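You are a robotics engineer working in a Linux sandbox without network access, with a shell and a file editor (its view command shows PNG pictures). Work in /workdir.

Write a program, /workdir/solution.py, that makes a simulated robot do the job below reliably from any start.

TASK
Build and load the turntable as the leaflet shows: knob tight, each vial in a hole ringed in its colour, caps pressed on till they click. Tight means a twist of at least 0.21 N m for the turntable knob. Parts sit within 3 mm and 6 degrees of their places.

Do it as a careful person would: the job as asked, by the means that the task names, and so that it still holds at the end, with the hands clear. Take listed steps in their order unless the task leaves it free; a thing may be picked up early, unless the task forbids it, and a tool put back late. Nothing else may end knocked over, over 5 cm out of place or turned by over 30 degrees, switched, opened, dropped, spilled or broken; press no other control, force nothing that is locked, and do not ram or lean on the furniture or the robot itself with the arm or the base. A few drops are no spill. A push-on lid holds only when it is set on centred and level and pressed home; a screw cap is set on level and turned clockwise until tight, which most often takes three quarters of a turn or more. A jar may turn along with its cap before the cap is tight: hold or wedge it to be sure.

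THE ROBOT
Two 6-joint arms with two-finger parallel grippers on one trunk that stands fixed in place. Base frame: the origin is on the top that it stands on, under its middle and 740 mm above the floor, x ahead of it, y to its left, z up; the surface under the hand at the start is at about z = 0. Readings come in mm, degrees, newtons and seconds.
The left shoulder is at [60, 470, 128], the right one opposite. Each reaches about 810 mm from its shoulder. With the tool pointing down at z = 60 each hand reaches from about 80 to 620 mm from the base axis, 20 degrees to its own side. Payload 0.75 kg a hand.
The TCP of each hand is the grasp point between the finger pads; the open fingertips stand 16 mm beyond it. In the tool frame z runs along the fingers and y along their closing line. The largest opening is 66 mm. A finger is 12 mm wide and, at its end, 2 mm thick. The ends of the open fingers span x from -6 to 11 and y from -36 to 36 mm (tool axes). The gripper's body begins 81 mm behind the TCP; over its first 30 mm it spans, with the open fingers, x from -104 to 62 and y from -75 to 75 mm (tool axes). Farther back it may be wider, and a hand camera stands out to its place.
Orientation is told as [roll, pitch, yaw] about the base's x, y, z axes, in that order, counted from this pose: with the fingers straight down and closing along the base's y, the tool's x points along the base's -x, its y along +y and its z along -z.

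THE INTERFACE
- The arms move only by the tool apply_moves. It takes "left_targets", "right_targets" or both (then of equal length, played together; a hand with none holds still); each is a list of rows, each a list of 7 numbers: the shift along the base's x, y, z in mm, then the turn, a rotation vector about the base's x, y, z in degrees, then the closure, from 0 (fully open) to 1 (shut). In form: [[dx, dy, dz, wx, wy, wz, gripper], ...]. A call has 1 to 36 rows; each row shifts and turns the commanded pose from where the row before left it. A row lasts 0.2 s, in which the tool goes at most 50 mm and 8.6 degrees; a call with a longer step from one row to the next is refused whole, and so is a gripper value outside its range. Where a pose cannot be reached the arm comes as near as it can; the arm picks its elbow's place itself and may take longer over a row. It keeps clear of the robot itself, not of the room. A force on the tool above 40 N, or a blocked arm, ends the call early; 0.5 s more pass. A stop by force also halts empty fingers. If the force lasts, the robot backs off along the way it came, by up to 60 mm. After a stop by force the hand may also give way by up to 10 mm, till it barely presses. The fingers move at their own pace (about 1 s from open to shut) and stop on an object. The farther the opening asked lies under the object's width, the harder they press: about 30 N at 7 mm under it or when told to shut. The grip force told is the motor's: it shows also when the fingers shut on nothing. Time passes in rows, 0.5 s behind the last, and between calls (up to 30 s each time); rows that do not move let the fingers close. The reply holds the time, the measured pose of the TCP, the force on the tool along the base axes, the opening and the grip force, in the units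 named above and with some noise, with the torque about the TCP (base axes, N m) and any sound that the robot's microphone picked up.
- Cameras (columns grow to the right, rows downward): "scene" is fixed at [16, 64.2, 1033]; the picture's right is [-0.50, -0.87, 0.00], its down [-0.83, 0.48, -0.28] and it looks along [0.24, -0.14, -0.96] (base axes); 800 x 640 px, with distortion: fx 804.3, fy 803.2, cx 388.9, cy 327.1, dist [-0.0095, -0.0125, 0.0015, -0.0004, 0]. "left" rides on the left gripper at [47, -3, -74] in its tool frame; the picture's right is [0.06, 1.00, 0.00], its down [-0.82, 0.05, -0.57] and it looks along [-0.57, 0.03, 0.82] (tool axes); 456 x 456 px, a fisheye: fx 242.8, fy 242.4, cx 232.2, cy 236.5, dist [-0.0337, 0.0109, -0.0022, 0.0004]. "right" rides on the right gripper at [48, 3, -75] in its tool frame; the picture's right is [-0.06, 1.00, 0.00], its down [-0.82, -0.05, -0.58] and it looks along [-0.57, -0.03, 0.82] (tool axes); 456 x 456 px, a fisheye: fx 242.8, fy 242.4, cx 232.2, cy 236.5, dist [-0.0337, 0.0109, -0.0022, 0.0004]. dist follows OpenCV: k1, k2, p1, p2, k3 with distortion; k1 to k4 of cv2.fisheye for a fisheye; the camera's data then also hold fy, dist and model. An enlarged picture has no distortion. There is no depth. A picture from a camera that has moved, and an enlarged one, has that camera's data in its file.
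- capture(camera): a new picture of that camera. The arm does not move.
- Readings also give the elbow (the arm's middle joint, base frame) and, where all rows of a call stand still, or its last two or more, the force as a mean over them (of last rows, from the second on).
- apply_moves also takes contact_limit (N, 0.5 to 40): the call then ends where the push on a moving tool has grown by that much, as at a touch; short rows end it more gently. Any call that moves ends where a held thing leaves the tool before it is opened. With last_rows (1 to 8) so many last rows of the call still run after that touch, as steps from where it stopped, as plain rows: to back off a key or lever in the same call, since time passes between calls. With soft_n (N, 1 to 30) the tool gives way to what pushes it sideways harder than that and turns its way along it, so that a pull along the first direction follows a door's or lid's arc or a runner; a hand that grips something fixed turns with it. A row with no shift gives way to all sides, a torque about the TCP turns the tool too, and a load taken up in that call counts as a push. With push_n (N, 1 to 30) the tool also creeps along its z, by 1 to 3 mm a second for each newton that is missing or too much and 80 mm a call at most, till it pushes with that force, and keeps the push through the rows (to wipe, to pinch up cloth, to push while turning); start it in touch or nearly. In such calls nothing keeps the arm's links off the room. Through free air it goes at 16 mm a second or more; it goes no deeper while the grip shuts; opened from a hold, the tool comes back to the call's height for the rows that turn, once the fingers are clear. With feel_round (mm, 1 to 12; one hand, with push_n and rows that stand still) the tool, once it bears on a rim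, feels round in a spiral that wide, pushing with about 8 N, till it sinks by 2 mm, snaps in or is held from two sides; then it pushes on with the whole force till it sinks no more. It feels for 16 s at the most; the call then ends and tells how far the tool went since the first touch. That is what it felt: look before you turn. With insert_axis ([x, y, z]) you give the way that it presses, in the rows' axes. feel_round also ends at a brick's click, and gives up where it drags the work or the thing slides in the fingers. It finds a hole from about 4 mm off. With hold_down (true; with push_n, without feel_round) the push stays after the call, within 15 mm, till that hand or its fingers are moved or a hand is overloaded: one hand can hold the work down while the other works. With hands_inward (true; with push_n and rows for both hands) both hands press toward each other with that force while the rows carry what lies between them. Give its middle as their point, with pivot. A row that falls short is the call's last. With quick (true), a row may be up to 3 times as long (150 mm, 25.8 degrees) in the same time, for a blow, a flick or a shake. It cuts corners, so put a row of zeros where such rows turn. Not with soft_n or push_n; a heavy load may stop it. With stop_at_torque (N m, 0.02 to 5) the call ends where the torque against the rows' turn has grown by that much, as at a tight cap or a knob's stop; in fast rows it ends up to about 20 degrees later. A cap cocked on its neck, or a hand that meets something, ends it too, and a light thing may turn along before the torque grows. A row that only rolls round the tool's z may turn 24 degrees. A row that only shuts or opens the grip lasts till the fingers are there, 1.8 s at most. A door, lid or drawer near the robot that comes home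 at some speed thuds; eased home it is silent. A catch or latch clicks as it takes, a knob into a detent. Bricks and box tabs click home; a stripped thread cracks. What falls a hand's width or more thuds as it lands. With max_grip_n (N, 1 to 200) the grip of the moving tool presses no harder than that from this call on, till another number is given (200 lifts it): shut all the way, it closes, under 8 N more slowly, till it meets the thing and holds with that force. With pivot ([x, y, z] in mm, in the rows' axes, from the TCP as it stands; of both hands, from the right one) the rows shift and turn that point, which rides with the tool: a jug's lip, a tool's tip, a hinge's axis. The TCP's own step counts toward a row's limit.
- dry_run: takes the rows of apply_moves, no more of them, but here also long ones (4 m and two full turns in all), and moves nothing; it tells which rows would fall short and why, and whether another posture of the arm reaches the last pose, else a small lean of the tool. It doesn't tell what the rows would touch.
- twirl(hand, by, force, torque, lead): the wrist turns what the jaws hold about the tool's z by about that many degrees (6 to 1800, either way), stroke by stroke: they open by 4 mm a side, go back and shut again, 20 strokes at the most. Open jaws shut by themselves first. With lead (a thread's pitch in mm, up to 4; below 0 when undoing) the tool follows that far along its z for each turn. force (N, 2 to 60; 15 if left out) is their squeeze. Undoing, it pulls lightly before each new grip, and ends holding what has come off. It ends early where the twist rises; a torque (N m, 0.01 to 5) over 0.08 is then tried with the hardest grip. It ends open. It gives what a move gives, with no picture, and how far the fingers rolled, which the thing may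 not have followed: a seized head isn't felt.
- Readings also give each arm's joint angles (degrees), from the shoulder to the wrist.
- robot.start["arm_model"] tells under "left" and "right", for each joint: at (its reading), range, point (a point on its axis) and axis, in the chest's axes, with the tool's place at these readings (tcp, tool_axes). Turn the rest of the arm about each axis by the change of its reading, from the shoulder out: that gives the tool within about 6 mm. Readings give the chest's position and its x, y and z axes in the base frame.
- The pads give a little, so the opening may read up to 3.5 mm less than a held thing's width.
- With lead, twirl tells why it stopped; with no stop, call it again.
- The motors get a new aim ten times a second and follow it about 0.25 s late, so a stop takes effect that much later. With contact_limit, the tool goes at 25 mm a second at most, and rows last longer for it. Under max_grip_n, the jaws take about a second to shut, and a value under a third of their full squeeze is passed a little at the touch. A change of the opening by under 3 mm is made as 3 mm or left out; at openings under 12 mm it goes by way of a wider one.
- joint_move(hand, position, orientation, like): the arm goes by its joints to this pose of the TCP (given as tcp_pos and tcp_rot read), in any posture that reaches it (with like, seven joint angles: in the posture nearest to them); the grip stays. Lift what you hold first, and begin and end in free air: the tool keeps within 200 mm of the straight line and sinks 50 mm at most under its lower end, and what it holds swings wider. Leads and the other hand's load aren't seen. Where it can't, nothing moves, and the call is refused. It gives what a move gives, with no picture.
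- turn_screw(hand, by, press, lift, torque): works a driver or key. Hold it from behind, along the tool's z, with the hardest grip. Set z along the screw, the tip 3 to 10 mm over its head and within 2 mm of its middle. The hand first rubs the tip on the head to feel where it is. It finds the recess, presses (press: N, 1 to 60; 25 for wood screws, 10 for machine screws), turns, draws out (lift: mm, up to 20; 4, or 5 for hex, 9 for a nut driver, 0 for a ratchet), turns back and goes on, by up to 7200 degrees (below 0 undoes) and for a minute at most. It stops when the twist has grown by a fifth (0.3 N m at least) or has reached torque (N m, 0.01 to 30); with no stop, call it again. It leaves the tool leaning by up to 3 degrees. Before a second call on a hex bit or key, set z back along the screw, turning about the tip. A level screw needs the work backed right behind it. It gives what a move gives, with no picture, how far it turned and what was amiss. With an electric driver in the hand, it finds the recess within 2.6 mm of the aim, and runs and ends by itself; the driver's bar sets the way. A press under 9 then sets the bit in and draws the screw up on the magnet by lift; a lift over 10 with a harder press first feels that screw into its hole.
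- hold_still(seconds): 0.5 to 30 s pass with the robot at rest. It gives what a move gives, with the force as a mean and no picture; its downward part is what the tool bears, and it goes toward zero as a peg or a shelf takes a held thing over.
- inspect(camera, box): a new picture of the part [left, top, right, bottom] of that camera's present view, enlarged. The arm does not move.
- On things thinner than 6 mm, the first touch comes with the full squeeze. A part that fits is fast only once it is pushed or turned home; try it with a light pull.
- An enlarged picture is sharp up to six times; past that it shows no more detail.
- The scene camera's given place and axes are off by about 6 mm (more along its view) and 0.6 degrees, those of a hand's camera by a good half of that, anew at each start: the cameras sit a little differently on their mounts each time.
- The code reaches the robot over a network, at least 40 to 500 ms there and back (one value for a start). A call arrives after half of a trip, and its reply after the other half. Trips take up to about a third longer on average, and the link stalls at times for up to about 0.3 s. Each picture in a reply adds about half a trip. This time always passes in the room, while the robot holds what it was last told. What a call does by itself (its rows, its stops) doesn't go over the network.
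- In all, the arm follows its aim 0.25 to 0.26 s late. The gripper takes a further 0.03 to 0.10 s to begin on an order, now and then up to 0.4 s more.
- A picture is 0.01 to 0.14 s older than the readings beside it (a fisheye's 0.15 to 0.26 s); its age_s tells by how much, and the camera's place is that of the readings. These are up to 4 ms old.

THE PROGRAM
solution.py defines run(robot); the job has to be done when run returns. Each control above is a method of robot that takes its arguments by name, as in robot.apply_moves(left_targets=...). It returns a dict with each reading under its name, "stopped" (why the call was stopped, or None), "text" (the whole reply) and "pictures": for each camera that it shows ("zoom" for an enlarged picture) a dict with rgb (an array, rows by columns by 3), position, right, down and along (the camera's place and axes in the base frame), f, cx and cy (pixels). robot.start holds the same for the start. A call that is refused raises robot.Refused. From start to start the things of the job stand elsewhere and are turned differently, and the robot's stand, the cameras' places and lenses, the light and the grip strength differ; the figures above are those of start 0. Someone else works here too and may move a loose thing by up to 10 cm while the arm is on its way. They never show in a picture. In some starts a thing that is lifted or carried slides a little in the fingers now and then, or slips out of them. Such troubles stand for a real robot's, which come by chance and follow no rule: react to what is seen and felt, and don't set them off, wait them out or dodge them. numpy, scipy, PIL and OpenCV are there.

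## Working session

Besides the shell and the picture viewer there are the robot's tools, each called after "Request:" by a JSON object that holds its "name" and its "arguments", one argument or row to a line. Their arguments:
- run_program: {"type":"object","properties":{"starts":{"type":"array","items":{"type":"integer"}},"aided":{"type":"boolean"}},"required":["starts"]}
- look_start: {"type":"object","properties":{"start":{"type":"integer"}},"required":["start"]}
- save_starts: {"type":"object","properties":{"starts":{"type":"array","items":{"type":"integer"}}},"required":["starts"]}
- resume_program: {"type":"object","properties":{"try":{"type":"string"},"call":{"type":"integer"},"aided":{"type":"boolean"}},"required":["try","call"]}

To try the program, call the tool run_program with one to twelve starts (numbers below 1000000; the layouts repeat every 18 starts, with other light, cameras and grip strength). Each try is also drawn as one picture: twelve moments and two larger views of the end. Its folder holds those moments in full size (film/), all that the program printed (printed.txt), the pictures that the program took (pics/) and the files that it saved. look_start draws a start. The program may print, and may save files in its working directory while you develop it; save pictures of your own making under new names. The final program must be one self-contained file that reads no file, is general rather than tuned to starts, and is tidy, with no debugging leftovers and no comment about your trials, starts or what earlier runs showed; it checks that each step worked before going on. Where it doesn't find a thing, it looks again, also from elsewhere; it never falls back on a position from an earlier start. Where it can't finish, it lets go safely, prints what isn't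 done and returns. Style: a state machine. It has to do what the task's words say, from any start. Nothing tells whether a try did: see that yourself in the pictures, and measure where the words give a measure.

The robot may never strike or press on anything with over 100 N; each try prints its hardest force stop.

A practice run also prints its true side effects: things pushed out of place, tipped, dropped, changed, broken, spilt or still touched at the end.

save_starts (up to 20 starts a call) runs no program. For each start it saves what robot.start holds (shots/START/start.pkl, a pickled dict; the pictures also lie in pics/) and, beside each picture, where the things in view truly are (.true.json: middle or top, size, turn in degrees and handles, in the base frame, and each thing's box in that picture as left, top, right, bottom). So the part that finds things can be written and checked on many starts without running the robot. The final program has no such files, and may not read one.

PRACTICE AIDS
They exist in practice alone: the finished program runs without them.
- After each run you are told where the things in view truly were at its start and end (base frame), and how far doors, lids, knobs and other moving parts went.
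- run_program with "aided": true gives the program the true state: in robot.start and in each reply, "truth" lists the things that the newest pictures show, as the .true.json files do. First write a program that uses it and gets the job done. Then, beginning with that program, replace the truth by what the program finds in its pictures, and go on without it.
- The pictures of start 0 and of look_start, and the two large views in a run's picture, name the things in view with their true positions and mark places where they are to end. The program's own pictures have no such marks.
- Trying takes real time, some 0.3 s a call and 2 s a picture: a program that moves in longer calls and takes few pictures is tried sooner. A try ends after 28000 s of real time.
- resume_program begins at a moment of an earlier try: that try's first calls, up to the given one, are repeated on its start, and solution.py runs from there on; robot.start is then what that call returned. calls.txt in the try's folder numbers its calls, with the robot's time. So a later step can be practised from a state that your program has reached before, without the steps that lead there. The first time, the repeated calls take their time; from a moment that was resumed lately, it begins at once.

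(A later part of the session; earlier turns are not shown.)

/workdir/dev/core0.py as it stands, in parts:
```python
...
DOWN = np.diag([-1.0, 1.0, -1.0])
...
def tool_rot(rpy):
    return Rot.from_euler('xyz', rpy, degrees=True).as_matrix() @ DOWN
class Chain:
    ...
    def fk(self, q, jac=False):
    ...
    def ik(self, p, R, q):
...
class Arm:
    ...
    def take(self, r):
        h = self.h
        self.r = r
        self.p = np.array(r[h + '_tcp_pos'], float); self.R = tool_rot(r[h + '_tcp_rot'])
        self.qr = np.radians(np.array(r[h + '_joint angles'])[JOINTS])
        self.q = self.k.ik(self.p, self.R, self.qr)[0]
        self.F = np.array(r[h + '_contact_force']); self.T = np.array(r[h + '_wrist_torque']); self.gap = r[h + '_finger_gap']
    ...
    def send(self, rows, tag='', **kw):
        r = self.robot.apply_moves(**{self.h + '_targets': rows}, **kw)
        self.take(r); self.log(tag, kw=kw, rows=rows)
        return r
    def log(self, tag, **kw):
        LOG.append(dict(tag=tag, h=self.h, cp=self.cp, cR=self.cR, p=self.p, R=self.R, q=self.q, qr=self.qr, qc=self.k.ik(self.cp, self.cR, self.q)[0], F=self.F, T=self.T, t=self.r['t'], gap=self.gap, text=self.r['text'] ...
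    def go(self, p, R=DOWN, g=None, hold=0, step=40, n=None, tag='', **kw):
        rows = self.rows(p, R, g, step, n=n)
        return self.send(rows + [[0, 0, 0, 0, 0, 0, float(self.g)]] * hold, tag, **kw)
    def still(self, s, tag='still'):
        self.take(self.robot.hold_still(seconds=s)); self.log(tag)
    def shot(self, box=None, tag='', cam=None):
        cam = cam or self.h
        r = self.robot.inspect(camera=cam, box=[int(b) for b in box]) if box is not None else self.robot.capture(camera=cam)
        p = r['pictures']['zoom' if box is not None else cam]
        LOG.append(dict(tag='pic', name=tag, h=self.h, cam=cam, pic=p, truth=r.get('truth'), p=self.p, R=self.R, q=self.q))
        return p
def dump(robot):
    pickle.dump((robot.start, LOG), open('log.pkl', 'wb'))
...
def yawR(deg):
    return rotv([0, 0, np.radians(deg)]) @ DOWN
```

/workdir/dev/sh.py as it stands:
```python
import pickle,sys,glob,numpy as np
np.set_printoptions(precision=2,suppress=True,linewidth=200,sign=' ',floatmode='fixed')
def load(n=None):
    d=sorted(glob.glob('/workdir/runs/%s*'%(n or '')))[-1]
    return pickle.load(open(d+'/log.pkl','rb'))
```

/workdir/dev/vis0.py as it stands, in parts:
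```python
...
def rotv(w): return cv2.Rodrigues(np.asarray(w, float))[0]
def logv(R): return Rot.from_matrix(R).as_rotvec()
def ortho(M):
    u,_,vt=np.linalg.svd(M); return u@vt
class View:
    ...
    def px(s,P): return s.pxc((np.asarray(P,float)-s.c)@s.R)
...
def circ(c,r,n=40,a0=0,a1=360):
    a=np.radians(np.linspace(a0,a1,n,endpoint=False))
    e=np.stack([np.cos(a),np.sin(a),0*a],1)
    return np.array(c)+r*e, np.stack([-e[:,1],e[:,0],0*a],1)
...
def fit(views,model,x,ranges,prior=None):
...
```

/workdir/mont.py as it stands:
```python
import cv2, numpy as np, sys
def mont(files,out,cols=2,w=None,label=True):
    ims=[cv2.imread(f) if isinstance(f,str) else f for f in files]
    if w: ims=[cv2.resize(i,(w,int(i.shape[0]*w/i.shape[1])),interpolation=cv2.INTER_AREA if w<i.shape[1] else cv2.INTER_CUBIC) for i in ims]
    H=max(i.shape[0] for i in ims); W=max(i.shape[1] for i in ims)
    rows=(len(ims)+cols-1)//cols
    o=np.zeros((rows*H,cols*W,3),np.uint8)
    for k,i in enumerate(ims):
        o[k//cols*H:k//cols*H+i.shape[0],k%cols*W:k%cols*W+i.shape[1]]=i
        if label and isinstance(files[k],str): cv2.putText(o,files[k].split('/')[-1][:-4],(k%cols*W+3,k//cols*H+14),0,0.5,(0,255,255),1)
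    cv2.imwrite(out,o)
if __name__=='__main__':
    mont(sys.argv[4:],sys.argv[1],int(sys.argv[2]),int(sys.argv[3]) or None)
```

View /workdir/v/a.png

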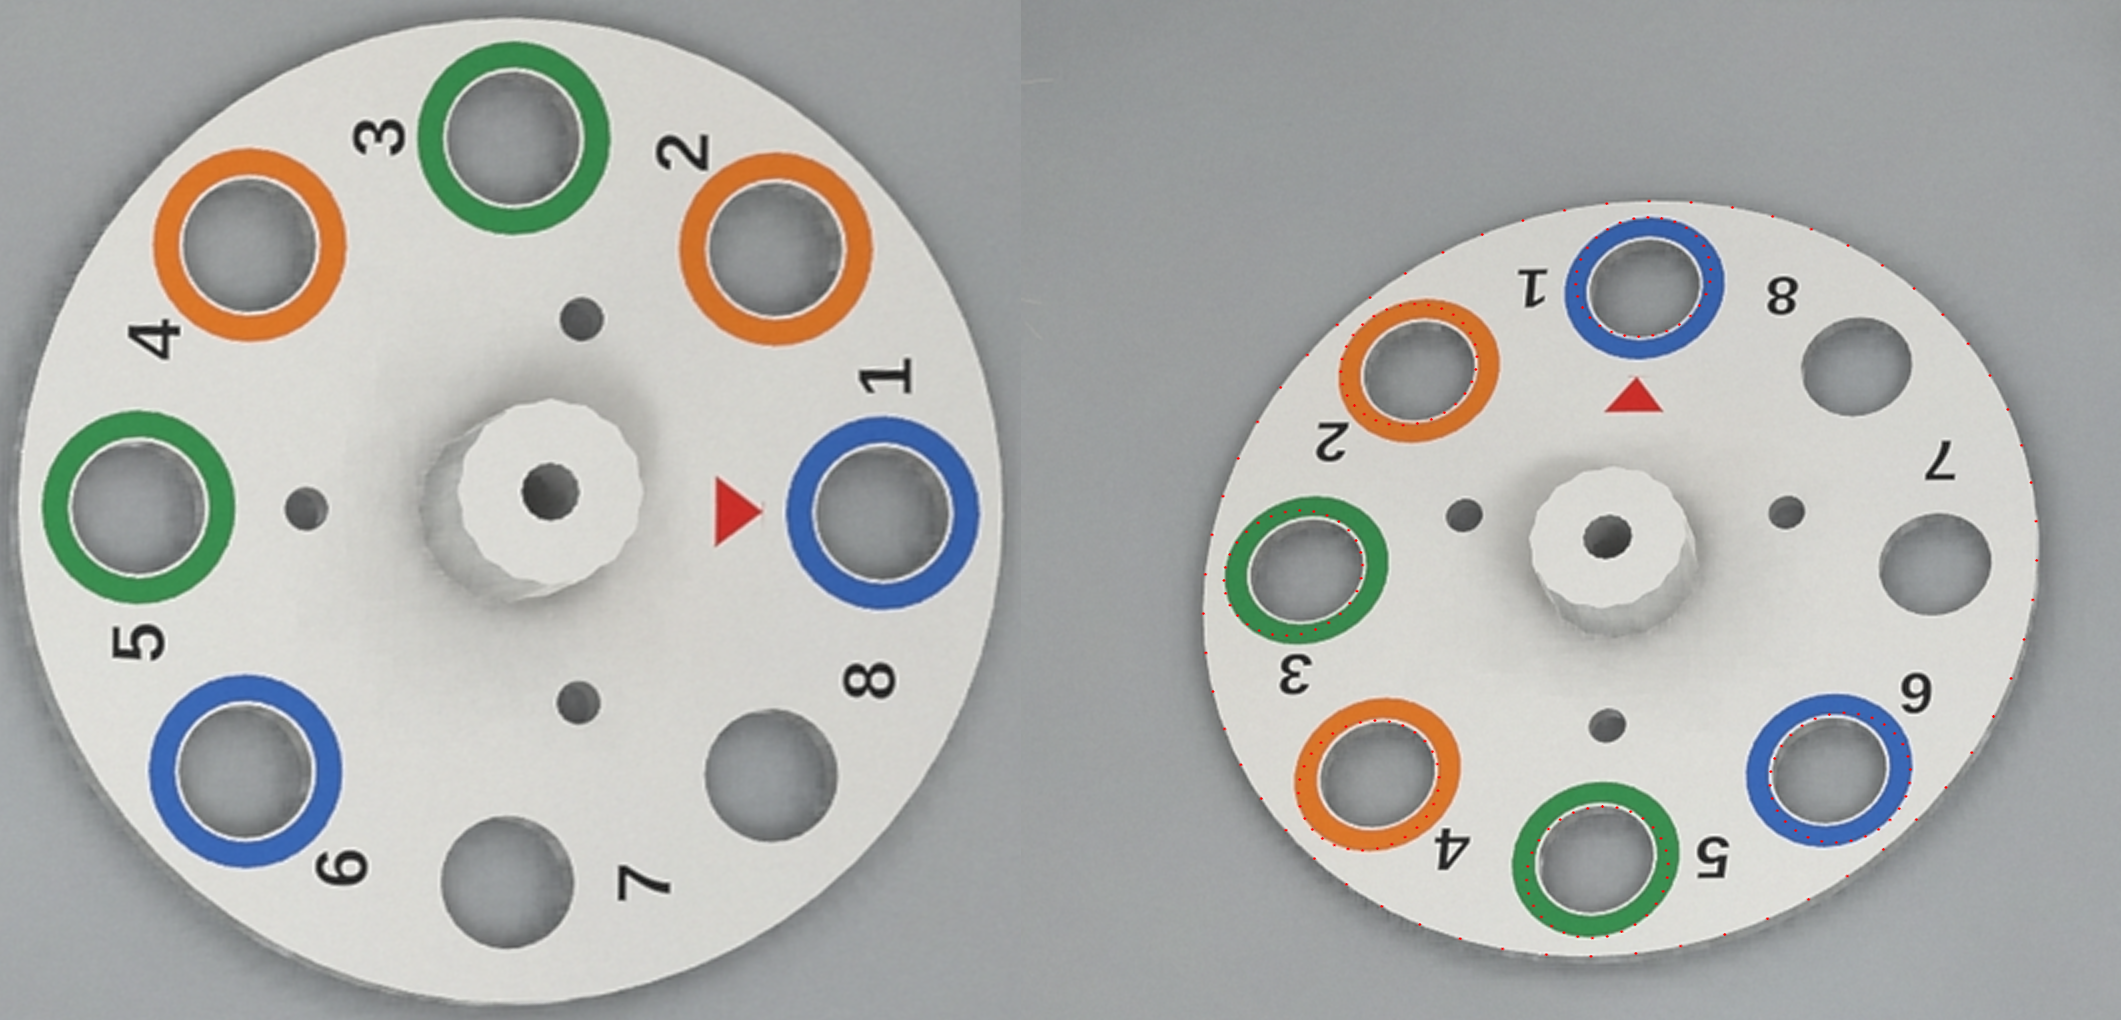

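```bash
cd /workdir/dev; python3 -c "
import json,collections
c=collections.Counter()
for s in range(18):
    for t in json.load(open(f'../shots/{s}/pics/000_scene.true.json'))['things']: c[t['name'],tuple(t['size']),t['tilt']]+=1
print(c)"
cat > m2.py <<'EOF'
from vis0 import *
from sh import *
from core0 import Chain
st,L=load('005')
pics=[l for l in L if l['tag']=='pic' and l['name']=='pl']
def pose(x): return x[:3],rotv(np.radians([x[3],x[4],0]))@rotv([0,0,np.radians(x[5])])
cs=[circ([0,0,0],82,60)]
for k in range(6):
    a=np.radians(45*k); cs.append(circ([62*np.cos(a),62*np.sin(a),0],16.1,30))
PP=np.vstack([a for a,b in cs]);TT=np.vstack([b for a,b in cs])
def m(x,i):
    c,R=pose(x); return c+PP@R.T,TT@R.T
out=[]
for a,b in zip(pics[::2],pics[1::2]):
    v=View(a['pic']); z=View(b['pic'])
    # init: ring centroids by colour, coarse search on chroma
    ch=(v.img.max(2)-v.img.min(2))/(v.img.max(2)+20); ch=cv2.GaussianBlur(ch,(0,0),1.5)
    RP=np.vstack([circ([62*np.cos(t),62*np.sin(t),0],14,12)[0] for t in np.radians(45*np.arange(6))])
    best=(-1,)
    for yaw in range(2,16,3):
        g=np.arange(-30,31,2.); G=np.stack(np.meshgrid(249+g,293+g,[4.]),-1).reshape(-1,1,3)
        uv=v.px(G+RP@rotv([0,0,np.radians(yaw)]).T).astype(np.float32)
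        s=cv2.remap(ch,uv[...,0],uv[...,1],1).mean(1); k=s.argmax()
        if s[k]>best[0]: best=(s[k],np.r_[G[k,0],0,0,yaw])
    x,e=fit([v],m,best[1],[4,3,3,2,2,2]); x2,e2=fit([z],m,x,[3,2,2])
    print(np.degrees(a['q']).round(0),a['p'].round(0),x,round(e,2),x2-x,round(e2,2))
    out.append((a['q'],v.c,v.R,pose(x),pose(x2),a['p'],a['R']))
pickle.dump(out,open('cal14.pkl','wb'))
EOF
python3 m2.py
```

```text
Counter({('snap cap', (20.0, 20.0, 13.0), 0): 73, ('brass spacer', (14.0, 14.0, 16.0), 0): 54, ('orange banded vial', (21.0, 21.0, 45.0), 0): 36, ('green banded vial', (21.0, 21.0, 45.0), 0): 36, ('blue banded vial', (21.0, 21.0, 45.0), 0): 35, ('turntable base', (164.0, 164.0, 69.0), 0): 18, ('hole plate', (164.0, 164.0, 18.0), 0): 18, ('turntable knob', (32.0, 30.0, 16.0), 0): 18})
[ 39.00 -11.00 125.00   0.00  66.00  39.00] [ 276.00  294.00  114.00] [243.63 291.14   8.31  -1.20   0.84   7.51] 0.09 [-0.03 -0.02 -0.06  0.03 -0.10 -0.00] 0.06
[ 43.00  -9.00 123.00   1.00  66.00  -2.00] [ 267.00  276.00  111.00] [244.86 291.97   7.83  -1.16   0.96   7.54] 0.09 [ 0.02 -0.03 -0.09 -0.04 -0.14  0.00] 0.07
[ 47.00 -10.00 124.00   1.00  67.00 -43.00] [ 248.00  265.00  110.00] [246.13 291.57   7.67  -1.05   0.95   7.53] 0.09 [ 0.05 -0.01 -0.03 -0.06 -0.01  0.01] 0.08
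[ 49.00 -13.00 127.00   1.00  68.00 -86.00] [ 227.00  273.00  111.00] [246.03 289.93   7.06  -1.05   0.91   7.51] 0.11 [ 0.10  0.14 -0.11 -0.12  0.13  0.01] 0.08
[ 37.00 -14.00 128.00  -0.00  66.00  82.00] [ 266.00  315.00  112.00] [242.92 289.48   8.62  -1.26   0.73   7.50] 0.09 [-0.05 -0.03  0.00  0.12 -0.08  0.00] 0.06
[ 39.00 -18.00 131.00  -1.00  67.00 129.00] [ 247.00  323.00  112.00] [243.28 288.09   8.48  -1.27   0.84   7.52] 0.09 [ 0.03 -0.06 -0.05  0.12  0.04  0.01] 0.06
[ 39.00  -7.00 130.00  -0.00  57.00  39.00] [ 275.00  296.00   71.00] [244.64 292.32   8.32  -1.13   0.82   7.72] 0.09 [-0.09 -0.03  0.02  0.01 -0.09  0.04] 0.07
[ 39.00 -15.00 110.00  -0.00  86.00  39.00] [ 276.00  294.00  207.00] [240.93 288.42   8.16  -1.49   0.99   6.99] 0.09 [ 0.41  0.42  0.44  0.24 -0.06  0.04] 0.05
[ 39.00  -7.00 129.00  -0.00  58.00  39.00] [ 276.00  294.00   75.00] [244.54 292.10   8.11  -1.10   0.79   7.73] 0.1 [ 0.02 -0.02 -0.06  0.02 -0.04  0.01] 0.07
[ 32.00  -2.00 112.00   0.00  70.00  32.00] [ 342.00  295.00  128.00] [243.98 291.64   8.99  -1.40   0.87   7.43] 0.07 [-0.08  0.01 -0.14  0.16 -0.16 -0.02] 0.07
[ 50.00 -21.00 130.00   0.00  71.00  50.00] [ 209.00  294.00  132.00] [241.72 290.28   7.29  -1.10   1.04   7.36] 0.1 [ 0.15  0.33  0.34  0.14 -0.03  0.05] 0.05
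[ 19.00 -22.00 131.00   0.00  71.00  19.00] [ 274.00  395.00  132.00] [243.66 289.05  10.89  -1.58   0.34   7.41] 0.08 [ 0.22  0.29  0.21  0.09  0.03  0.02] 0.06
[ 52.00   1.00 108.00  -0.00  71.00  52.00] [ 275.00  195.00  130.00] [243.64 291.67   6.35  -0.97   1.15   7.40] 0.11 [ 0.07  0.26  0.21  0.02 -0.11  0.02] 0.08
[  28.00    7.00  107.00   12.00   88.00   25.00] [ 304.00  296.00  113.00] [246.40 288.59   9.76  -2.06   0.51   7.72] 0.09 [ 0.21  0.30  0.07  0.00 -0.01  0.01] 0.06
[ 68.00 -26.00 142.00 -28.00  57.00  81.00] [ 217.00  294.00  112.00] [ 240.70  296.03    4.60    0.11    1.25    7.67] 0.09 [-0.00 -0.04 -0.03  0.02 -0.02  0.00] 0.07
[ 44.00  -5.00 122.00 -14.00  78.00  49.00] [ 275.00  326.00  111.00] [240.87 291.00   7.92  -1.09   1.52   7.69] 0.1 [ 0.16  0.05  0.34  0.01 -0.07  0.01] 0.06
[ 32.00 -13.00 130.00  21.00  54.00  21.00] [ 277.00  263.00  110.00] [247.33 291.84   8.50  -1.36   0.06   7.74] 0.08 [ 0.13  0.15 -0.01  0.04 -0.06  0.02] 0.06
```

```bash
cd /workdir/dev; cat > m3.py <<'EOF'
from vis0 import *
from sh import *
from core0 import Chain
from scipy.optimize import least_squares
st,L=load('005'); D=pickle.load(open('cal14.pkl','rb'))
k=Chain(st,'left')
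M=[(R.T@(c-p),R.T@Rc) for q,c,Rc,_,_,p,R in D]
print(np.array([m[0] for m in M]).T)
mp=np.mean([m[0] for m in M],0); mR=ortho(np.mean([m[1] for m in M],0)); print(mp,mR)
def grav(q):
    p,R,J=k.fk(q,True); w=p-R[:,2]*120
    a=J[3:].T; t=np.zeros(6)
    Jw=J[:3].T+np.cross(a,w-p)
    return Jw[:,2]/400
def res(x,mode):
    r=[]
    for q,c,Rc,(pc,pR),_,p,R in D:
        oc=Rc.T@(pc-c); oR=Rc.T@pR
        P,RR=k.fk(q+np.radians(x[:6])+np.radians(x[15:21])*grav(q)*mode)
        cc=P+RR@(mp+x[6:9]); cR=RR@rotv(np.radians(x[9:12]))@mR
        W=cc+cR@oc; WR=cR@oR@rotv([0,0,-np.radians(x[14])])
        r.append(np.r_[W-[x[12],x[13],4],np.degrees(logv(WR))*3])
    return np.r_[np.concatenate(r),x[:6]/10,x[6:9]/10,x[9:12],x[15:]/10,(x[12]-249)/1,(x[13]-293)/1,(x[14]-8)/1]
for mode in (0,1):
    x0=np.zeros(21); x0[12:15]=249,293,8
    s=least_squares(res,x0,args=(mode,)); print(s.x); print(s.fun[:6*len(D)].reshape(-1,6).T/np.array([1,1,1,3,3,3])[:,None])
EOF
python3 m3.py
```

```text
[[ 48.54  48.29  47.84  47.10  48.46  47.72  48.47  48.63  48.45  48.51  48.54  48.47  48.57  48.61  47.88  48.39  48.59]
 [ -2.96  -3.47  -3.19  -3.38  -2.45  -2.39  -2.90  -3.07  -3.11  -2.96  -2.76  -2.98  -3.10  -3.41  -2.73  -2.85  -3.35]
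 [-75.80 -75.58 -75.96 -75.31 -75.54 -75.62 -75.68 -75.59 -75.41 -75.39 -75.46 -75.42 -75.28 -75.07 -75.76 -75.41 -75.81]]
[ 48.30  -3.00 -75.54] [[ 0.06 -0.82 -0.57]
 [ 1.00  0.05  0.03]
 [ 0.00 -0.57  0.82]]
[  0.66   0.16  -0.13  -1.56   0.11   1.81  -1.77  -1.01   3.74  -0.05  -0.04  -0.01 248.59 293.37   8.05   0.00   0.00   0.00   0.00   0.00   0.00]
[[ 0.10  0.09 -0.17 -0.19 -0.00  0.05  0.22 -0.11  0.18 -0.10 -0.26  0.28 -0.26 -0.17 -0.18 -0.22  0.34]
 [-0.16  0.17  0.05 -0.04 -0.01 -0.07 -0.06 -0.00  0.08  0.00 -0.20 -0.01 -0.05  0.21  0.22  0.19  0.04]
 [-0.23 -0.14 -0.18  0.15  0.12  0.11 -0.13 -0.24 -0.01 -0.06  0.33  0.38 -0.09 -0.06  0.30 -0.20  0.01]
 [-0.02  0.05  0.09  0.03  0.01 -0.00  0.01 -0.13  0.09 -0.06 -0.02 -0.07  0.10  0.04  0.07  0.03 -0.02]
 [ 0.01  0.04 -0.07 -0.07 -0.05 -0.05 -0.00 -0.03 -0.05  0.17 -0.03 -0.08 -0.03 -0.06 -0.07  0.02 -0.03]
 [ 0.02  0.01  0.04 -0.03 -0.07 -0.00 -0.00 -0.06  0.06  0.05 -0.08 -0.01  0.01  0.00  0.03 -0.02  0.04]]
[  0.68   0.43  -0.20  -1.57   0.11   1.83  -1.77  -0.96   3.73  -0.04  -0.03  -0.01 248.73 293.24   8.05   0.00   0.33  -0.05   0.34  -0.23  -0.00]
[[ 0.09  0.10 -0.15 -0.17 -0.02  0.03  0.23 -0.12  0.18 -0.02 -0.34  0.23 -0.24  0.01 -0.22 -0.10  0.25]
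 [-0.16  0.17  0.04 -0.05 -0.00 -0.06 -0.07  0.01  0.07 -0.03 -0.14  0.11 -0.19  0.10  0.28  0.14  0.02]
 [-0.23 -0.12 -0.16  0.11  0.06 -0.00 -0.14 -0.23 -0.01  0.10  0.19  0.24  0.12  0.08  0.16 -0.18 -0.01]
 [-0.02  0.06  0.10  0.06  0.01  0.02  0.00 -0.13  0.08 -0.08  0.00 -0.06  0.05  0.00  0.12  0.02 -0.03]
 [ 0.01  0.04 -0.07 -0.07 -0.05 -0.04 -0.00 -0.03 -0.05  0.13 -0.01 -0.03 -0.06 -0.12 -0.07 -0.01 -0.01]
 [ 0.02  0.01  0.04 -0.03 -0.07 -0.00 -0.00 -0.06  0.06  0.06 -0.08 -0.01  0.01  0.01  0.01 -0.02  0.04]]
```

```bash
cd /workdir; cat > dev/e3.py <<'EOF'
def run(robot):
    a = Arm(robot, 'right')
    a.cR = DOWN
    P = np.array([300, -80, 130.])
    r = robot.joint_move(hand='right', position=list(P), orientation=[0,0,0]); a.take(r); a.cp = P; a.log('jm'); a.still(2)
    q0 = a.k.ik(a.cp, a.cR, a.q)[0]
    def to(dq, tag, **kw):
        a.go(*a.k.fk(q0 + np.radians(dq)), tag=tag, **kw)
    E = np.eye(6)
    for j, s in ((0, .05), (1, .15), (2, .15), (4, .1), (3, .1)):
        for k in list(range(1, 13)) + list(range(11, -13, -1)) + list(range(-11, 1)):
            to(E[j] * s * k, 'j%d' % j)
    band = np.array([.3, 1.0, .8, .4, .4, .4])
    rng = np.random.default_rng(1)
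    for per in (1, 2):
        for trial in range(8):
            d = rng.normal(size=6) * .3
            rows = []
            n = 16 // per
            for i in range(n + 1):
                rows += a.rows(*a.k.fk(q0 + np.radians(d + band * 1.6 * (1 - i / n) * (-1) ** i)), n=per)
            a.send(rows, 'dith%d' % per)
    for st in (1, 2, 4, 10):
        for trial in range(3):
            a.go(P + [0, 0, 40], tag='up'); a.go(P + [0, 0, 20], tag='dn0')
            a.go(P, step=st, tag='dn%d' % st); a.still(1)
    dump(robot)
EOF
cat dev/core0.py dev/e3.py > solution.py
```

```text
(no output)
```

Request:
{"name": "run_program", "arguments": {
  "starts": [10]
}}

```text
start 10: the program ran to its end; ended at 365 s after 306 calls; force stops 0; side effects: none; picture: runs/006_start10/film.png
truly, at the start (base frame, mm): turntable base middle [350.0, -136.0, 35.0], turned -98.0 degrees; brass spacer middle [217.0, 118.0, 8.0], turned 108.0 degrees; brass spacer middle [83.0, 27.0, 8.0], turned 3.0 degrees; brass spacer middle [271.0, 87.0, 8.0], turned -177.0 degrees; hole plate middle [405.0, 126.0, 9.0], turned -98.0 degrees; blue banded vial middle [579.0, -331.0, 23.0], turned 143.0 degrees; orange banded vial middle [156.0, -157.0, 23.0], turned 78.0 degrees; green banded vial middle [307.0, -400.0, 23.0], turned 154.0 degrees; orange banded vial middle [301.0, -476.0, 23.0], turned -63.0 degrees; green banded vial middle [322.0, -295.0, 23.0], turned -120.0 degrees; blue banded vial middle [491.0, -38.0, 23.0], turned -51.0 degrees; turntable knob middle [246.0, 33.0, 8.0], turned -140.0 degrees; snap cap middle [255.0, -318.0, 6.0], turned -80.0 degrees; snap cap middle [516.0, -403.0, 6.0], turned 93.0 degrees; snap cap middle [207.0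, -269.0, 6.0], turned -141.0 degrees; snap cap middle [252.0, -432.0, 6.0], turned -144.0 degrees
truly, at the end (base frame, mm): turntable base middle [350.0, -136.0, 35.0], turned -98.0 degrees; brass spacer middle [217.0, 118.0, 8.0], turned 108.0 degrees; brass spacer middle [83.0, 27.0, 8.0], turned 3.0 degrees; brass spacer middle [271.0, 87.0, 8.0], turned -177.0 degrees; hole plate middle [405.0, 126.0, 9.0], turned -98.0 degrees; blue banded vial middle [579.0, -331.0, 23.0], turned 143.0 degrees; orange banded vial middle [156.0, -157.0, 23.0], turned 78.0 degrees; green banded vial middle [307.0, -400.0, 23.0], turned 154.0 degrees; orange banded vial middle [301.0, -476.0, 23.0], turned -63.0 degrees; green banded vial middle [322.0, -295.0, 23.0], turned -120.0 degrees; blue banded vial middle [491.0, -38.0, 23.0], turned -51.0 degrees; turntable knob middle [246.0, 33.0, 8.0], turned -140.0 degrees; snap cap middle [255.0, -318.0, 6.0], turned -80.0 degrees; snap cap middle [516.0, -403.0, 6.0], turned 93.0 degrees; snap cap middle [207.0, -269.0, 6.0], turned -141.0 degrees; snap cap middle [220.0, -215.0, 6.0], turned -42.0 degrees
```

```bash
cd /workdir/dev; python3 -c "
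from sh import *
st,L=load()
np.set_printoptions(linewidth=400)
for l in L[:2]: print(l['tag'],np.degrees(l['q']-l['qc']),l['p']-l['cp'])
q0=L[0]['qc']
for j in (0,1,2,4,3):
    A=[l for l in L if l['tag']=='j%d'%j]
    print(j,'c',' '.join('%d'%round(np.degrees(l['qc']-q0)[j]*100) for l in A));print(j,'q',' '.join('%d'%round(np.degrees(l['q']-q0)[j]*100) for l in A))
for t in ('dith1','dith2'):
    A=[l for l in L if l['tag']==t]; e=np.array([np.r_[np.degrees(l['q']-l['qc']),l['p']-l['cp']] for l in A]); print(t,e.mean(0),e.std(0))
for l in L:
    if l['tag'][:2]=='dn' and l['tag']!='dn0' or l['tag']=='still': print(l['tag'],l['p']-l['cp'],end=' | ' if l['tag']!='still' else '\n')
print(np.array([l['p']-l['cp'] for l in L if l['tag']=='dn0']).T)
"
```

```text
jm [-0.05  0.28  0.88  0.27  0.30 -0.21] [-3.10 -4.00 -6.70]
still [-0.06  0.31  0.79  0.24  0.22 -0.21] [-2.60 -3.50 -6.50]
0 c 5 10 15 20 25 30 35 40 45 50 55 60 55 50 45 40 35 30 25 20 15 10 5 0 -5 -10 -15 -20 -25 -30 -35 -40 -45 -50 -55 -60 -55 -50 -45 -40 -35 -30 -25 -20 -15 -10 -5 0
0 q -4 -3 -3 1 2 11 12 21 19 19 20 26 26 29 29 32 32 32 16 14 14 14 14 9 9 11 11 10 -12 -11 -12 -19 -18 -18 -18 -36 -37 -37 -37 -37 -37 -36 -34 -32 -32 -32 -29 -28
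1 c 15 30 45 60 75 90 105 120 135 150 165 180 165 150 135 120 105 90 75 60 45 30 15 0 -15 -30 -45 -60 -75 -90 -105 -120 -135 -150 -165 -180 -165 -150 -135 -120 -105 -90 -75 -60 -45 -30 -15 0
1 q 63 71 73 73 93 108 144 154 173 187 188 203 216 219 215 217 217 217 216 214 209 206 207 184 169 164 167 110 101 101 64 59 54 27 22 12 11 10 4 4 1 2 8 7 7 4 32 34
2 c 15 30 45 60 75 90 105 120 135 150 165 180 165 150 135 120 105 90 75 60 45 30 15 0 -15 -30 -45 -60 -75 -90 -105 -120 -135 -150 -165 -180 -165 -150 -135 -120 -105 -90 -75 -60 -45 -30 -15 0
2 q 48 52 64 97 124 151 159 146 149 169 211 227 228 232 228 204 166 165 165 140 131 95 92 71 16 18 20 -16 -22 -17 -40 -75 -84 -91 -117 -120 -124 -124 -122 -88 -75 -75 -65 -29 -28 -22 15 24
4 c 10 20 30 40 50 60 70 80 90 100 110 120 110 100 90 80 70 60 50 40 30 20 10 0 -10 -20 -30 -40 -50 -60 -70 -80 -90 -100 -110 -120 -110 -100 -90 -80 -70 -60 -50 -40 -30 -20 -10 0
4 q -10 -20 -14 -16 4 0 -3 41 55 96 96 95 95 95 97 98 71 71 73 68 71 60 64 65 29 30 20 -40 -49 -49 -55 -68 -69 -69 -78 -82 -81 -86 -86 -96 -99 -57 -55 -57 -49 -36 -40 -34
3 c 10 20 30 40 50 60 70 80 90 100 110 120 110 100 90 80 70 60 50 40 30 20 10 0 -10 -20 -30 -40 -50 -60 -70 -80 -90 -100 -110 -120 -110 -100 -90 -80 -70 -60 -50 -40 -30 -20 -10 0
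3 q -13 1 10 10 19 19 45 45 45 59 59 76 76 76 76 76 76 76 53 53 57 48 28 25 11 2 2 -17 -18 -18 -17 -80 -80 -80 -80 -80 -80 -80 -80 -80 -80 -80 -57 -57 -57 -57 -6 -6
dith1 [  0.02   1.08   0.38  -0.02   0.10   0.09  -1.23  -1.73 -10.54] [ 0.07  0.08  0.17  0.03  0.22  0.09  0.57  1.15  1.15]
dith2 [ -0.00   1.18   0.23   0.06   0.06   0.08  -0.87  -1.03 -10.56] [ 0.06  0.10  0.09  0.05  0.11  0.13  0.29  0.63  0.97]
still [-2.60 -3.50 -6.50]
dn1 [-1.20 -0.10 -5.10] | still [-1.30 -0.20 -5.50]
dn1 [-0.70 -0.70 -5.40] | still [-0.70 -0.80 -5.70]
dn1 [-0.30  0.10 -3.10] | still [-0.60 -0.60 -4.70]
dn2 [-0.60 -0.80 -3.20] | still [-0.70 -0.90 -3.70]
dn2 [-0.30  0.20 -2.70] | still [-0.60  0.30 -3.00]
dn2 [-0.80 -0.30 -4.00] | still [-0.90 -0.40 -4.40]
dn4 [-0.50  0.30 -2.70] | still [-0.60  0.20 -3.50]
dn4 [-0.10  0.40 -3.20] | still [ 0.10  0.30 -4.10]
dn4 [-0.20 -0.10 -3.70] | still [-0.30 -0.20 -4.10]
dn10 [ 0.20  0.60 -3.10] | still [ 0.20  0.70 -3.60]
dn10 [-1.40 -0.20 -5.00] | still [-1.50 -0.30 -5.40]
dn10 [-1.10  0.20 -4.20] | still [-1.40 -0.10 -5.40]
[[ -0.60   0.00   0.10  -1.10  -0.10  -0.30  -0.50  -0.20  -0.50   0.00  -0.40  -0.60]
 [  0.60   0.80   0.70  -1.00   0.60   0.70   0.20   0.00  -1.20   0.10   1.40   0.90]
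 [ -9.00  -8.90  -8.60  -7.10  -7.30  -8.20  -9.30  -9.60 -10.90  -8.20  -7.90  -8.50]]
```

```bash
cd /workdir; cat > dev/e4.py <<'EOF'
def run(robot):
    a = Arm(robot, 'right'); b = Arm(robot, 'left')
    def jm(a, P, rpy=(0,0,0)):
        r = robot.joint_move(hand=a.h, position=list(map(float,P)), orientation=list(map(float,rpy))); a.take(r); a.cp = np.array(P,float); a.cR = tool_rot(rpy); a.log('jm')
    # the left camera looks at the right fingers from the side
    jm(a, [200, -60, 130], [0,0,0]); jm(b, [190, 130, 170], [0,0,-90])
    b.go([190,130,130], rotv([0,0,-np.pi/2]) @ rotv([0,np.radians(-50),0]) @ DOWN); b.still(1)
    for yaw, g in ((0, 0), (90, 0), (90, .7)):
        a.go([200,-60,130], yawR(yaw), g=g, hold=4); a.still(1)
        b.shot([130,130,330,330], 'side')
    a.shot([100,100,356,356], 'own')
    jm(b, [300, 350, 250])
    for P in ([170, -40], [420, -420]):
        a.go(P + [130], g=1); a.go(P + [45], hold=3)
        for z in list(range(30, -31, -5)) + [-15, 0, 15, 30, 45]:
            r = a.go(P + [z], step=3, tag='press')
            if r['stopped']: print(r['stopped']); break
        a.go(a.cp + [0,0,100])
    dump(robot)
EOF
cat dev/core0.py dev/e4.py > solution.py
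```

```text
(no output)
```

Request:
{"name": "run_program", "arguments": {
  "starts": [10]
}}

```text
start 10: the program ran to its end; ended at 57 s after 37 calls; force stops 2, the hardest at 43 N; side effects: none; picture: runs/007_start10/film.png
truly, at the start (base frame, mm): turntable base middle [350.0, -136.0, 35.0], turned -98.0 degrees; brass spacer middle [217.0, 118.0, 8.0], turned 108.0 degrees; brass spacer middle [83.0, 27.0, 8.0], turned 3.0 degrees; brass spacer middle [271.0, 87.0, 8.0], turned -177.0 degrees; hole plate middle [405.0, 126.0, 9.0], turned -98.0 degrees; blue banded vial middle [579.0, -331.0, 23.0], turned 143.0 degrees; orange banded vial middle [156.0, -157.0, 23.0], turned 78.0 degrees; green banded vial middle [307.0, -400.0, 23.0], turned 154.0 degrees; orange banded vial middle [301.0, -476.0, 23.0], turned -63.0 degrees; green banded vial middle [322.0, -295.0, 23.0], turned -120.0 degrees; blue banded vial middle [491.0, -38.0, 23.0], turned -51.0 degrees; turntable knob middle [246.0, 33.0, 8.0], turned -140.0 degrees; snap cap middle [255.0, -318.0, 6.0], turned -80.0 degrees; snap cap middle [516.0, -403.0, 6.0], turned 93.0 degrees; snap cap middle [207.0, -269.0, 6.0], turned -141.0 degrees; snap cap middle [252.0, -432.0, 6.0], turned -144.0 degrees
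truly, at the end (base frame, mm): turntable base middle [350.0, -136.0, 35.0], turned -98.0 degrees; brass spacer middle [217.0, 118.0, 8.0], turned 108.0 degrees; brass spacer middle [83.0, 27.0, 8.0], turned 3.0 degrees; brass spacer middle [271.0, 87.0, 8.0], turned -177.0 degrees; hole plate middle [405.0, 126.0, 9.0], turned -98.0 degrees; blue banded vial middle [579.0, -331.0, 23.0], turned 143.0 degrees; orange banded vial middle [156.0, -157.0, 23.0], turned 78.0 degrees; green banded vial middle [307.0, -400.0, 23.0], turned 154.0 degrees; orange banded vial middle [301.0, -476.0, 23.0], turned -63.0 degrees; green banded vial middle [322.0, -295.0, 23.0], turned -120.0 degrees; blue banded vial middle [491.0, -38.0, 23.0], turned -51.0 degrees; turntable knob middle [246.0, 33.0, 8.0], turned -140.0 degrees; snap cap middle [255.0, -318.0, 6.0], turned -80.0 degrees; snap cap middle [516.0, -403.0, 6.0], turned 93.0 degrees; snap cap middle [207.0, -269.0, 6.0], turned -141.0 degrees; snap cap middle [252.0, -432.0, 6.0], turned -144.0 degrees
stopped in row 2 (right hand): the force on the tool passed its limit at 43 N (the readings are from after the stop); the commanded pose is now the measured one
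stopped in row 2 (right hand): the force on the tool passed its limit at 41 N (the readings are from after the stop); the commanded pose is now the measured one
```

```bash
cd /workdir/dev; python3 -c "
from sh import *
from core0 import Chain
st,L=load()
k=Chain(st,'right')
A=[l for l in L if l['tag']=='press']
for l in A: print(l['cp'][2],l['p'],l['F'],l['T'],np.degrees(l['q']-l['qc']))
tau=np.array([k.fk(l['q'],True)[2].T@np.r_[l['F']/1000,l['T']] for l in A]); e=np.array([l['q']-l['qc'] for l in A])
for j in range(6):
    c=np.polyfit(e[:,j],tau[:,j],1); print(j,c,np.std(np.polyval(c,e[:,j])-tau[:,j]))
"; cd ..; R=$(ls -d runs/* | tail -1); python3 mont.py v/a.png 2 800 $R/pics/*zoom.png
```

```text
30.0 [169.60 -41.00  28.70] [-0.10  0.40  1.80] [-0.09  0.03 -0.02] [ 0.02  0.18 -0.02 -0.00  0.25 -0.18]
25.0 [169.50 -41.10  23.00] [ 0.40  0.40  0.70] [-0.09  0.05 -0.01] [ 0.03  0.23  0.05 -0.00  0.13 -0.17]
20.0 [169.60 -40.40  17.80] [ 0.00  0.80  0.00] [-0.09  0.00  0.03] [ 0.04  0.37 -0.14 -0.00  0.19 -0.16]
15.0 [169.40 -40.50  17.20] [-0.60 -4.20 15.10] [-0.18  0.02  0.02] [ 0.05 -0.14 -0.25  0.02  0.70 -0.16]
10.0 [169.30 -40.50  17.20] [-1.80 -9.80 21.20] [-0.22 -0.06  0.00] [ 0.09 -0.70 -0.39 -0.06  1.29 -0.07]
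5.0 [169.20 -40.70  17.10] [ -3.10 -13.20  30.10] [-0.30  0.10  0.03] [ 0.09 -1.52 -0.08 -0.03  1.28 -0.10]
0.0 [169.20 -40.20  17.20] [-0.90 -1.20 -0.60] [ 0.08 -0.03  0.03] [ 0.09 -2.02 -0.36  0.00  1.97 -0.11]
30.0 [ 419.40 -417.30   53.80] [ 0.80  0.30  1.30] [-0.05  0.12  0.03] [-0.22 -2.70 -1.54  1.41  4.09 -1.17]
25.0 [ 419.20 -417.30   48.30] [ 0.00 -0.40  1.50] [-0.05  0.09  0.02] [-0.21 -2.74 -1.38  1.42  3.97 -1.20]
20.0 [ 419.40 -417.90   43.80] [ 1.20  0.30  1.50] [-0.01  0.06  0.01] [-0.31 -2.83 -1.38  1.44  4.06 -1.42]
15.0 [ 419.80 -417.90   38.90] [ 0.20  0.10  2.40] [-0.02  0.05 -0.01] [-0.31 -2.89 -1.32  1.44  3.97 -1.44]
10.0 [ 418.90 -417.90   33.60] [ 1.50 -0.20  0.80] [-0.06  0.09  0.02] [-0.30 -3.00 -1.10  1.47  3.96 -1.37]
5.0 [ 419.40 -418.00   31.90] [-2.90 -1.10 13.00] [-0.05  0.24  0.05] [-0.31 -3.47 -1.19  1.45  4.32 -1.38]
0.0 [ 420.90 -417.80   32.20] [-4.20 -1.20 21.30] [-0.03  0.32  0.07] [-0.33 -4.18 -1.39  1.50  4.72 -1.44]
-5.0 [ 423.40 -417.10   31.90] [-7.30 -1.40 27.40] [-0.04  0.38  0.07] [-0.27 -4.83 -1.53  1.51  4.70 -1.41]
-10.0 [ 426.30 -416.90   32.00] [-1.60 -0.20  7.80] [-0.04  0.03  0.00] [-0.36 -5.48 -1.75  1.66  4.76 -1.60]
0 [ 3.23 -0.04] 0.14199953891117978
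1 [19.22 -2.49] 3.6920188485394085
2 [22.04 -0.90] 1.1306884777391255
3 [-0.21 -0.04] 0.07238532142174392
4 [-3.34  0.79] 0.9179649627293832
5 [ 0.60 -0.01] 0.022571955856604996
```

View /workdir/v/a.png

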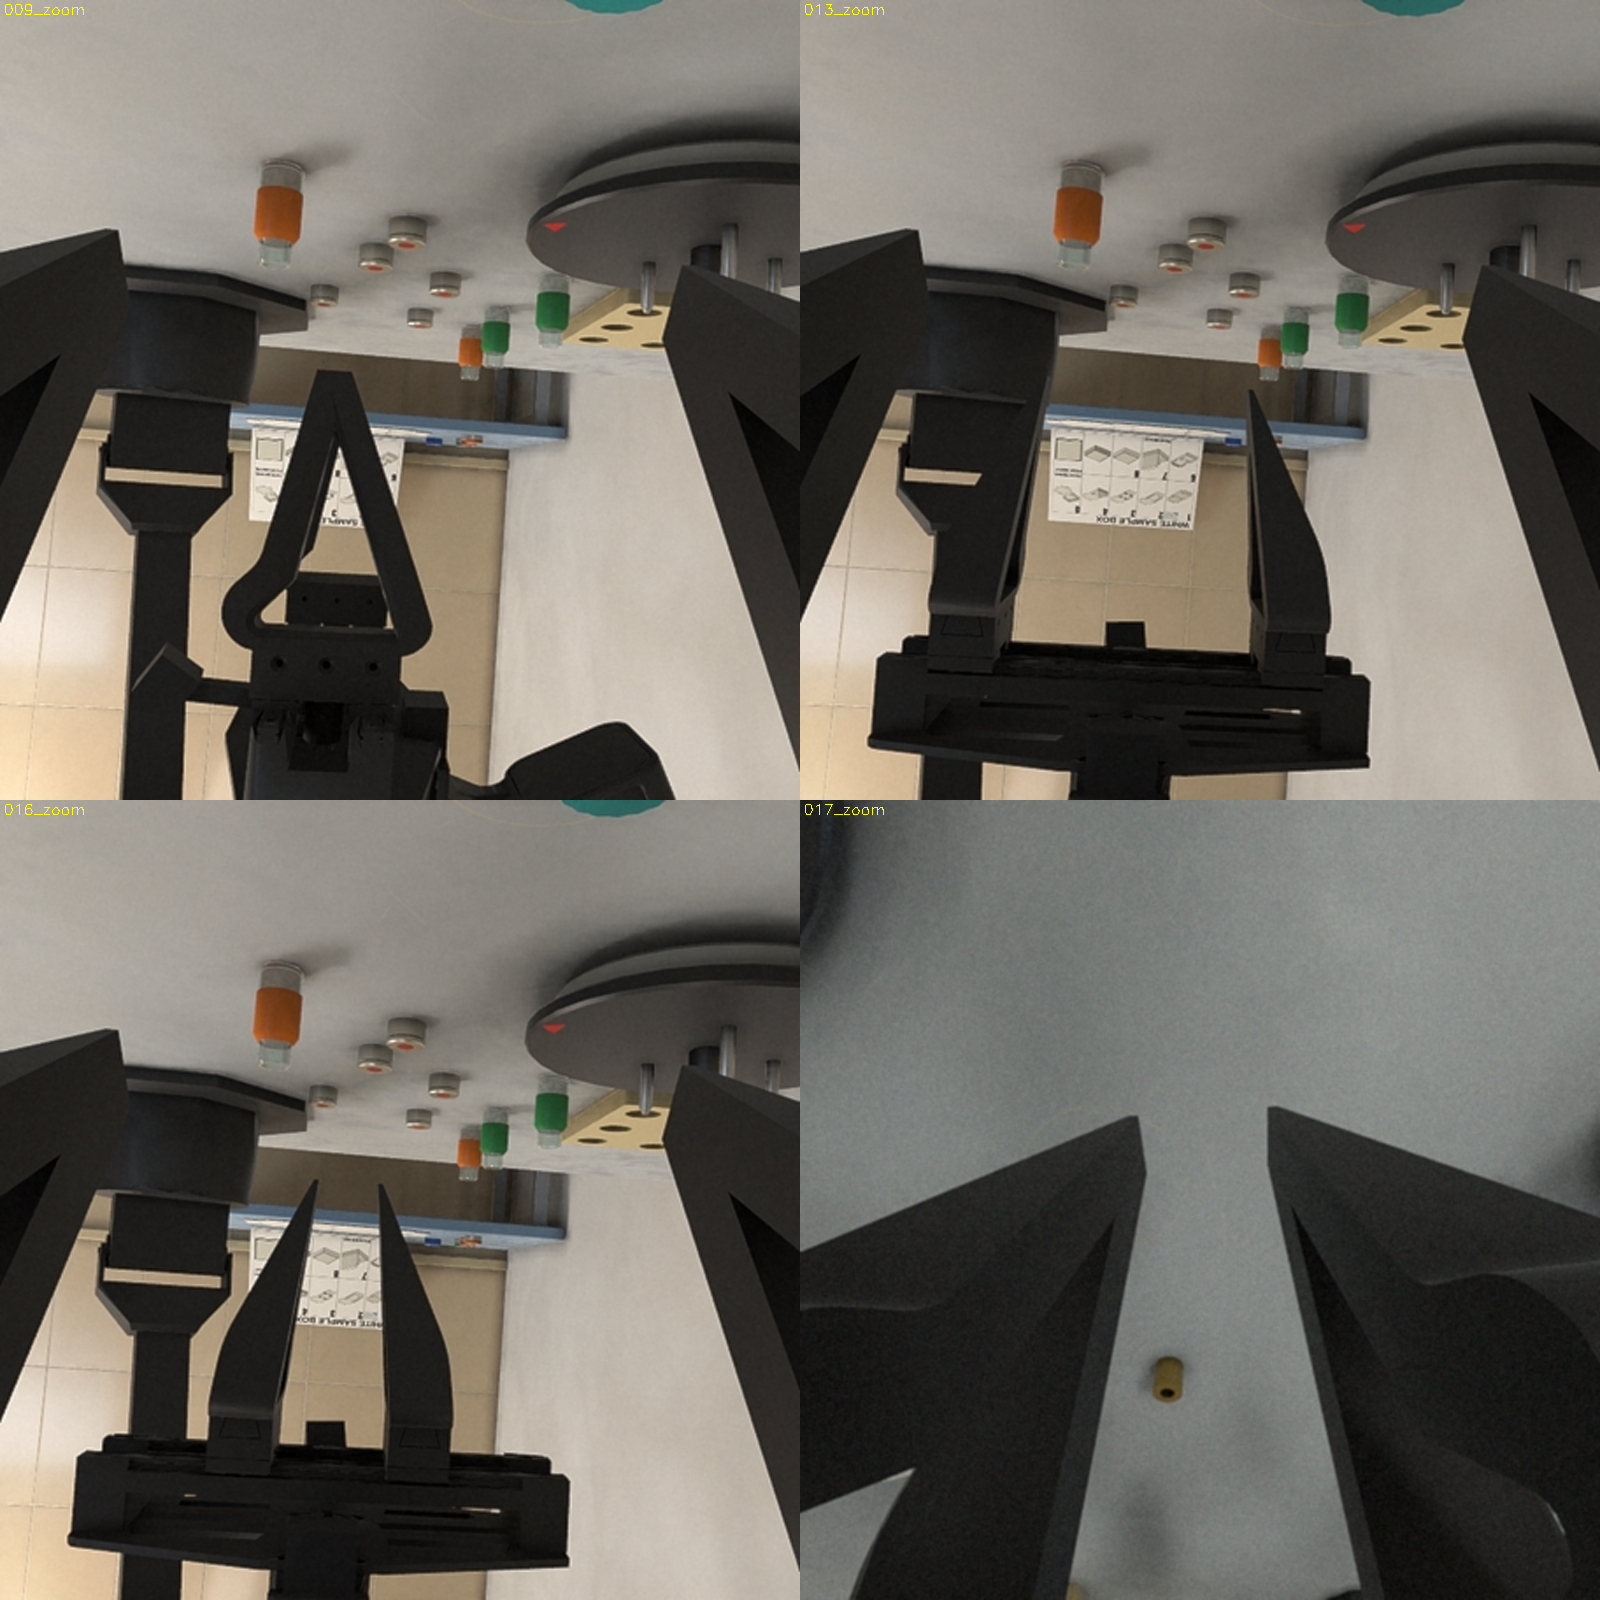

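```bash
cd /workdir/dev; python3 -c "
from sh import *
from core0 import Chain
st,L=load('006')
k=Chain(st,'right')
q0=L[0]['qc']
for j in (1,2):
    A=[l for l in L if l['tag']=='j%d'%j]
    print('cmd',' '.join('%4d'%round(np.degrees(l['qc']-q0)[j]*100) for l in A[:40]))
    for i in range(6): print('q%d '%i,' '.join('%4d'%round(np.degrees(l['qr']-q0)[i]*100) for l in A[:40]))
    tau=np.array([k.fk(l['q'],True)[2].T@np.r_[l['F']/1000,l['T']] for l in A[:40]])
    for i in (1,2): print('t%d '%i,' '.join('%4d'%round(t*100) for t in tau[:,i]))
"
```

```text
cmd   15   30   45   60   75   90  105  120  135  150  165  180  165  150  135  120  105   90   75   60   45   30   15    0  -15  -30  -45  -60  -75  -90 -105 -120 -135 -150 -165 -180 -165 -150 -135 -120
q0   -26  -26  -16  -16    4    4    4    4    4    4    4    4    4    4    4    4    4    4    4    4    4    4    4    4    4    4    4    4    4    4    4    4    4    4    4    4    4    4    4    4
q1    63   63   63   73   93  103  143  153  173  183  183  203  213  213  213  213  213  213  213  213  213  203  203  183  173  163  163  113  103  103   63   63   63   23   23   13   13    3    3    3
q2    55   55   55   55   55   55   55   55   45   45   45   45   45   45   45   45   45   45   45   45   45   45   45   45   45   45   45   45   45   45   45   45   45   35   35   45   35   45   45   45
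q3     6    6    6    6  -14  -14    6    6    6    6    6    6    6    6    6    6    6    6    6    6    6    6    6    6    6    6    6    6    6    6    6    6    6    6    6    6    6    6    6    6
q4   -10   10   10  -20  -20  -20  -10  -10  -10  -10  -10  -10  -10   10   20   10   20   20  -10  -10    0    0   20    0    0   10   10  -10    0   10  -10    0   30   10   10   10   10   10  -20  -10
q5    -2   -2    8    8    8    8    8    8    8    8    8    8    8    8    8    8    8    8    8    8    8    8    8    8    8    8    8    8    8    8    8    8    8    8    8    8    8    8    8    8
t1    -2   49   27  -11  -28    0   57   -6    2   -1  -71  -25   28   48    7   44   25  -21    6    0   18   47   61   20   27   65   30   -8   55   62   12   59   52   63   50   56   29    1   -2   -1
t2    15  133   46   -6   39   44   94   39   50   59  -62    7   88  107   23   64   26  -48  -48  -34  -94  -28    8  -64  -53  -15  -38 -128  -53   21  -90   -8   30  -34  -47  -25  -68 -115 -108  -22
cmd   15   30   45   60   75   90  105  120  135  150  165  180  165  150  135  120  105   90   75   60   45   30   15    0  -15  -30  -45  -60  -75  -90 -105 -120 -135 -150 -165 -180 -165 -150 -135 -120
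q0     4    4    4    4    4    4    4   14   14   14   14   14   14   14   14   14    4    4    4    4    4    4    4    4    4    4    4    4    4    4    4    4    4    4    4    4    4    4    4    4
q1    33   33   33   33   33   33   33   33   33   33   33   33   43   43   43   43   53   53   53   53   53   53   53   53   53   63   63   63   63   63   63   63   63   63   63   73   73   73   73   73
q2    55   55   75   95  135  145  155  155  155  175  215  225  235  235  225  205  165  165  165  135  125  105   95   65   25   25   25  -15  -15  -15  -45  -75  -85  -85 -105 -115 -115 -115 -115  -85
q3     6    6    6    6    6    6    6  -24   -4   -4   -4   -4   -4   -4   -4   -4   -4   -4   -4   -4   -4   -4    6    6    6    6    6    6    6    6    6    6    6    6    6    6    6    6    6    6
q4    10    0    0  -20  -40  -40  -40  -10    0    0  -20  -30  -30  -20    0   10   20   10   10   20   20   20   20   20   30   20   20   30   30   30   30   40   30   30   30   30   30   30   10  -10
q5     8    8    8    8    8    8    8   28   28   28   28   28   28   28   28   28   28   28   28   28   28   28   28   28   28   28   28   28   28   28   28   28   28   28   28   28   28   28   28   28
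t1   -54  -30  -21  -46  -28  -14    9  -28   -5  -85  -54  -30   25   24   59   15   72    3   47    6   65   46   13   20   49   41   49   24   78   -8   10  -48   15   11   47   58   12   29  -35  -22
t2   -37    1  -50  -49  -23  -11  -34  -37   21  -79  -68  -67   48   92  126   59  146   20   38   67  129  115  107   61  134   72   82   85  148   46   93    5   53   98  122  130   27  -13  -56  -36
```

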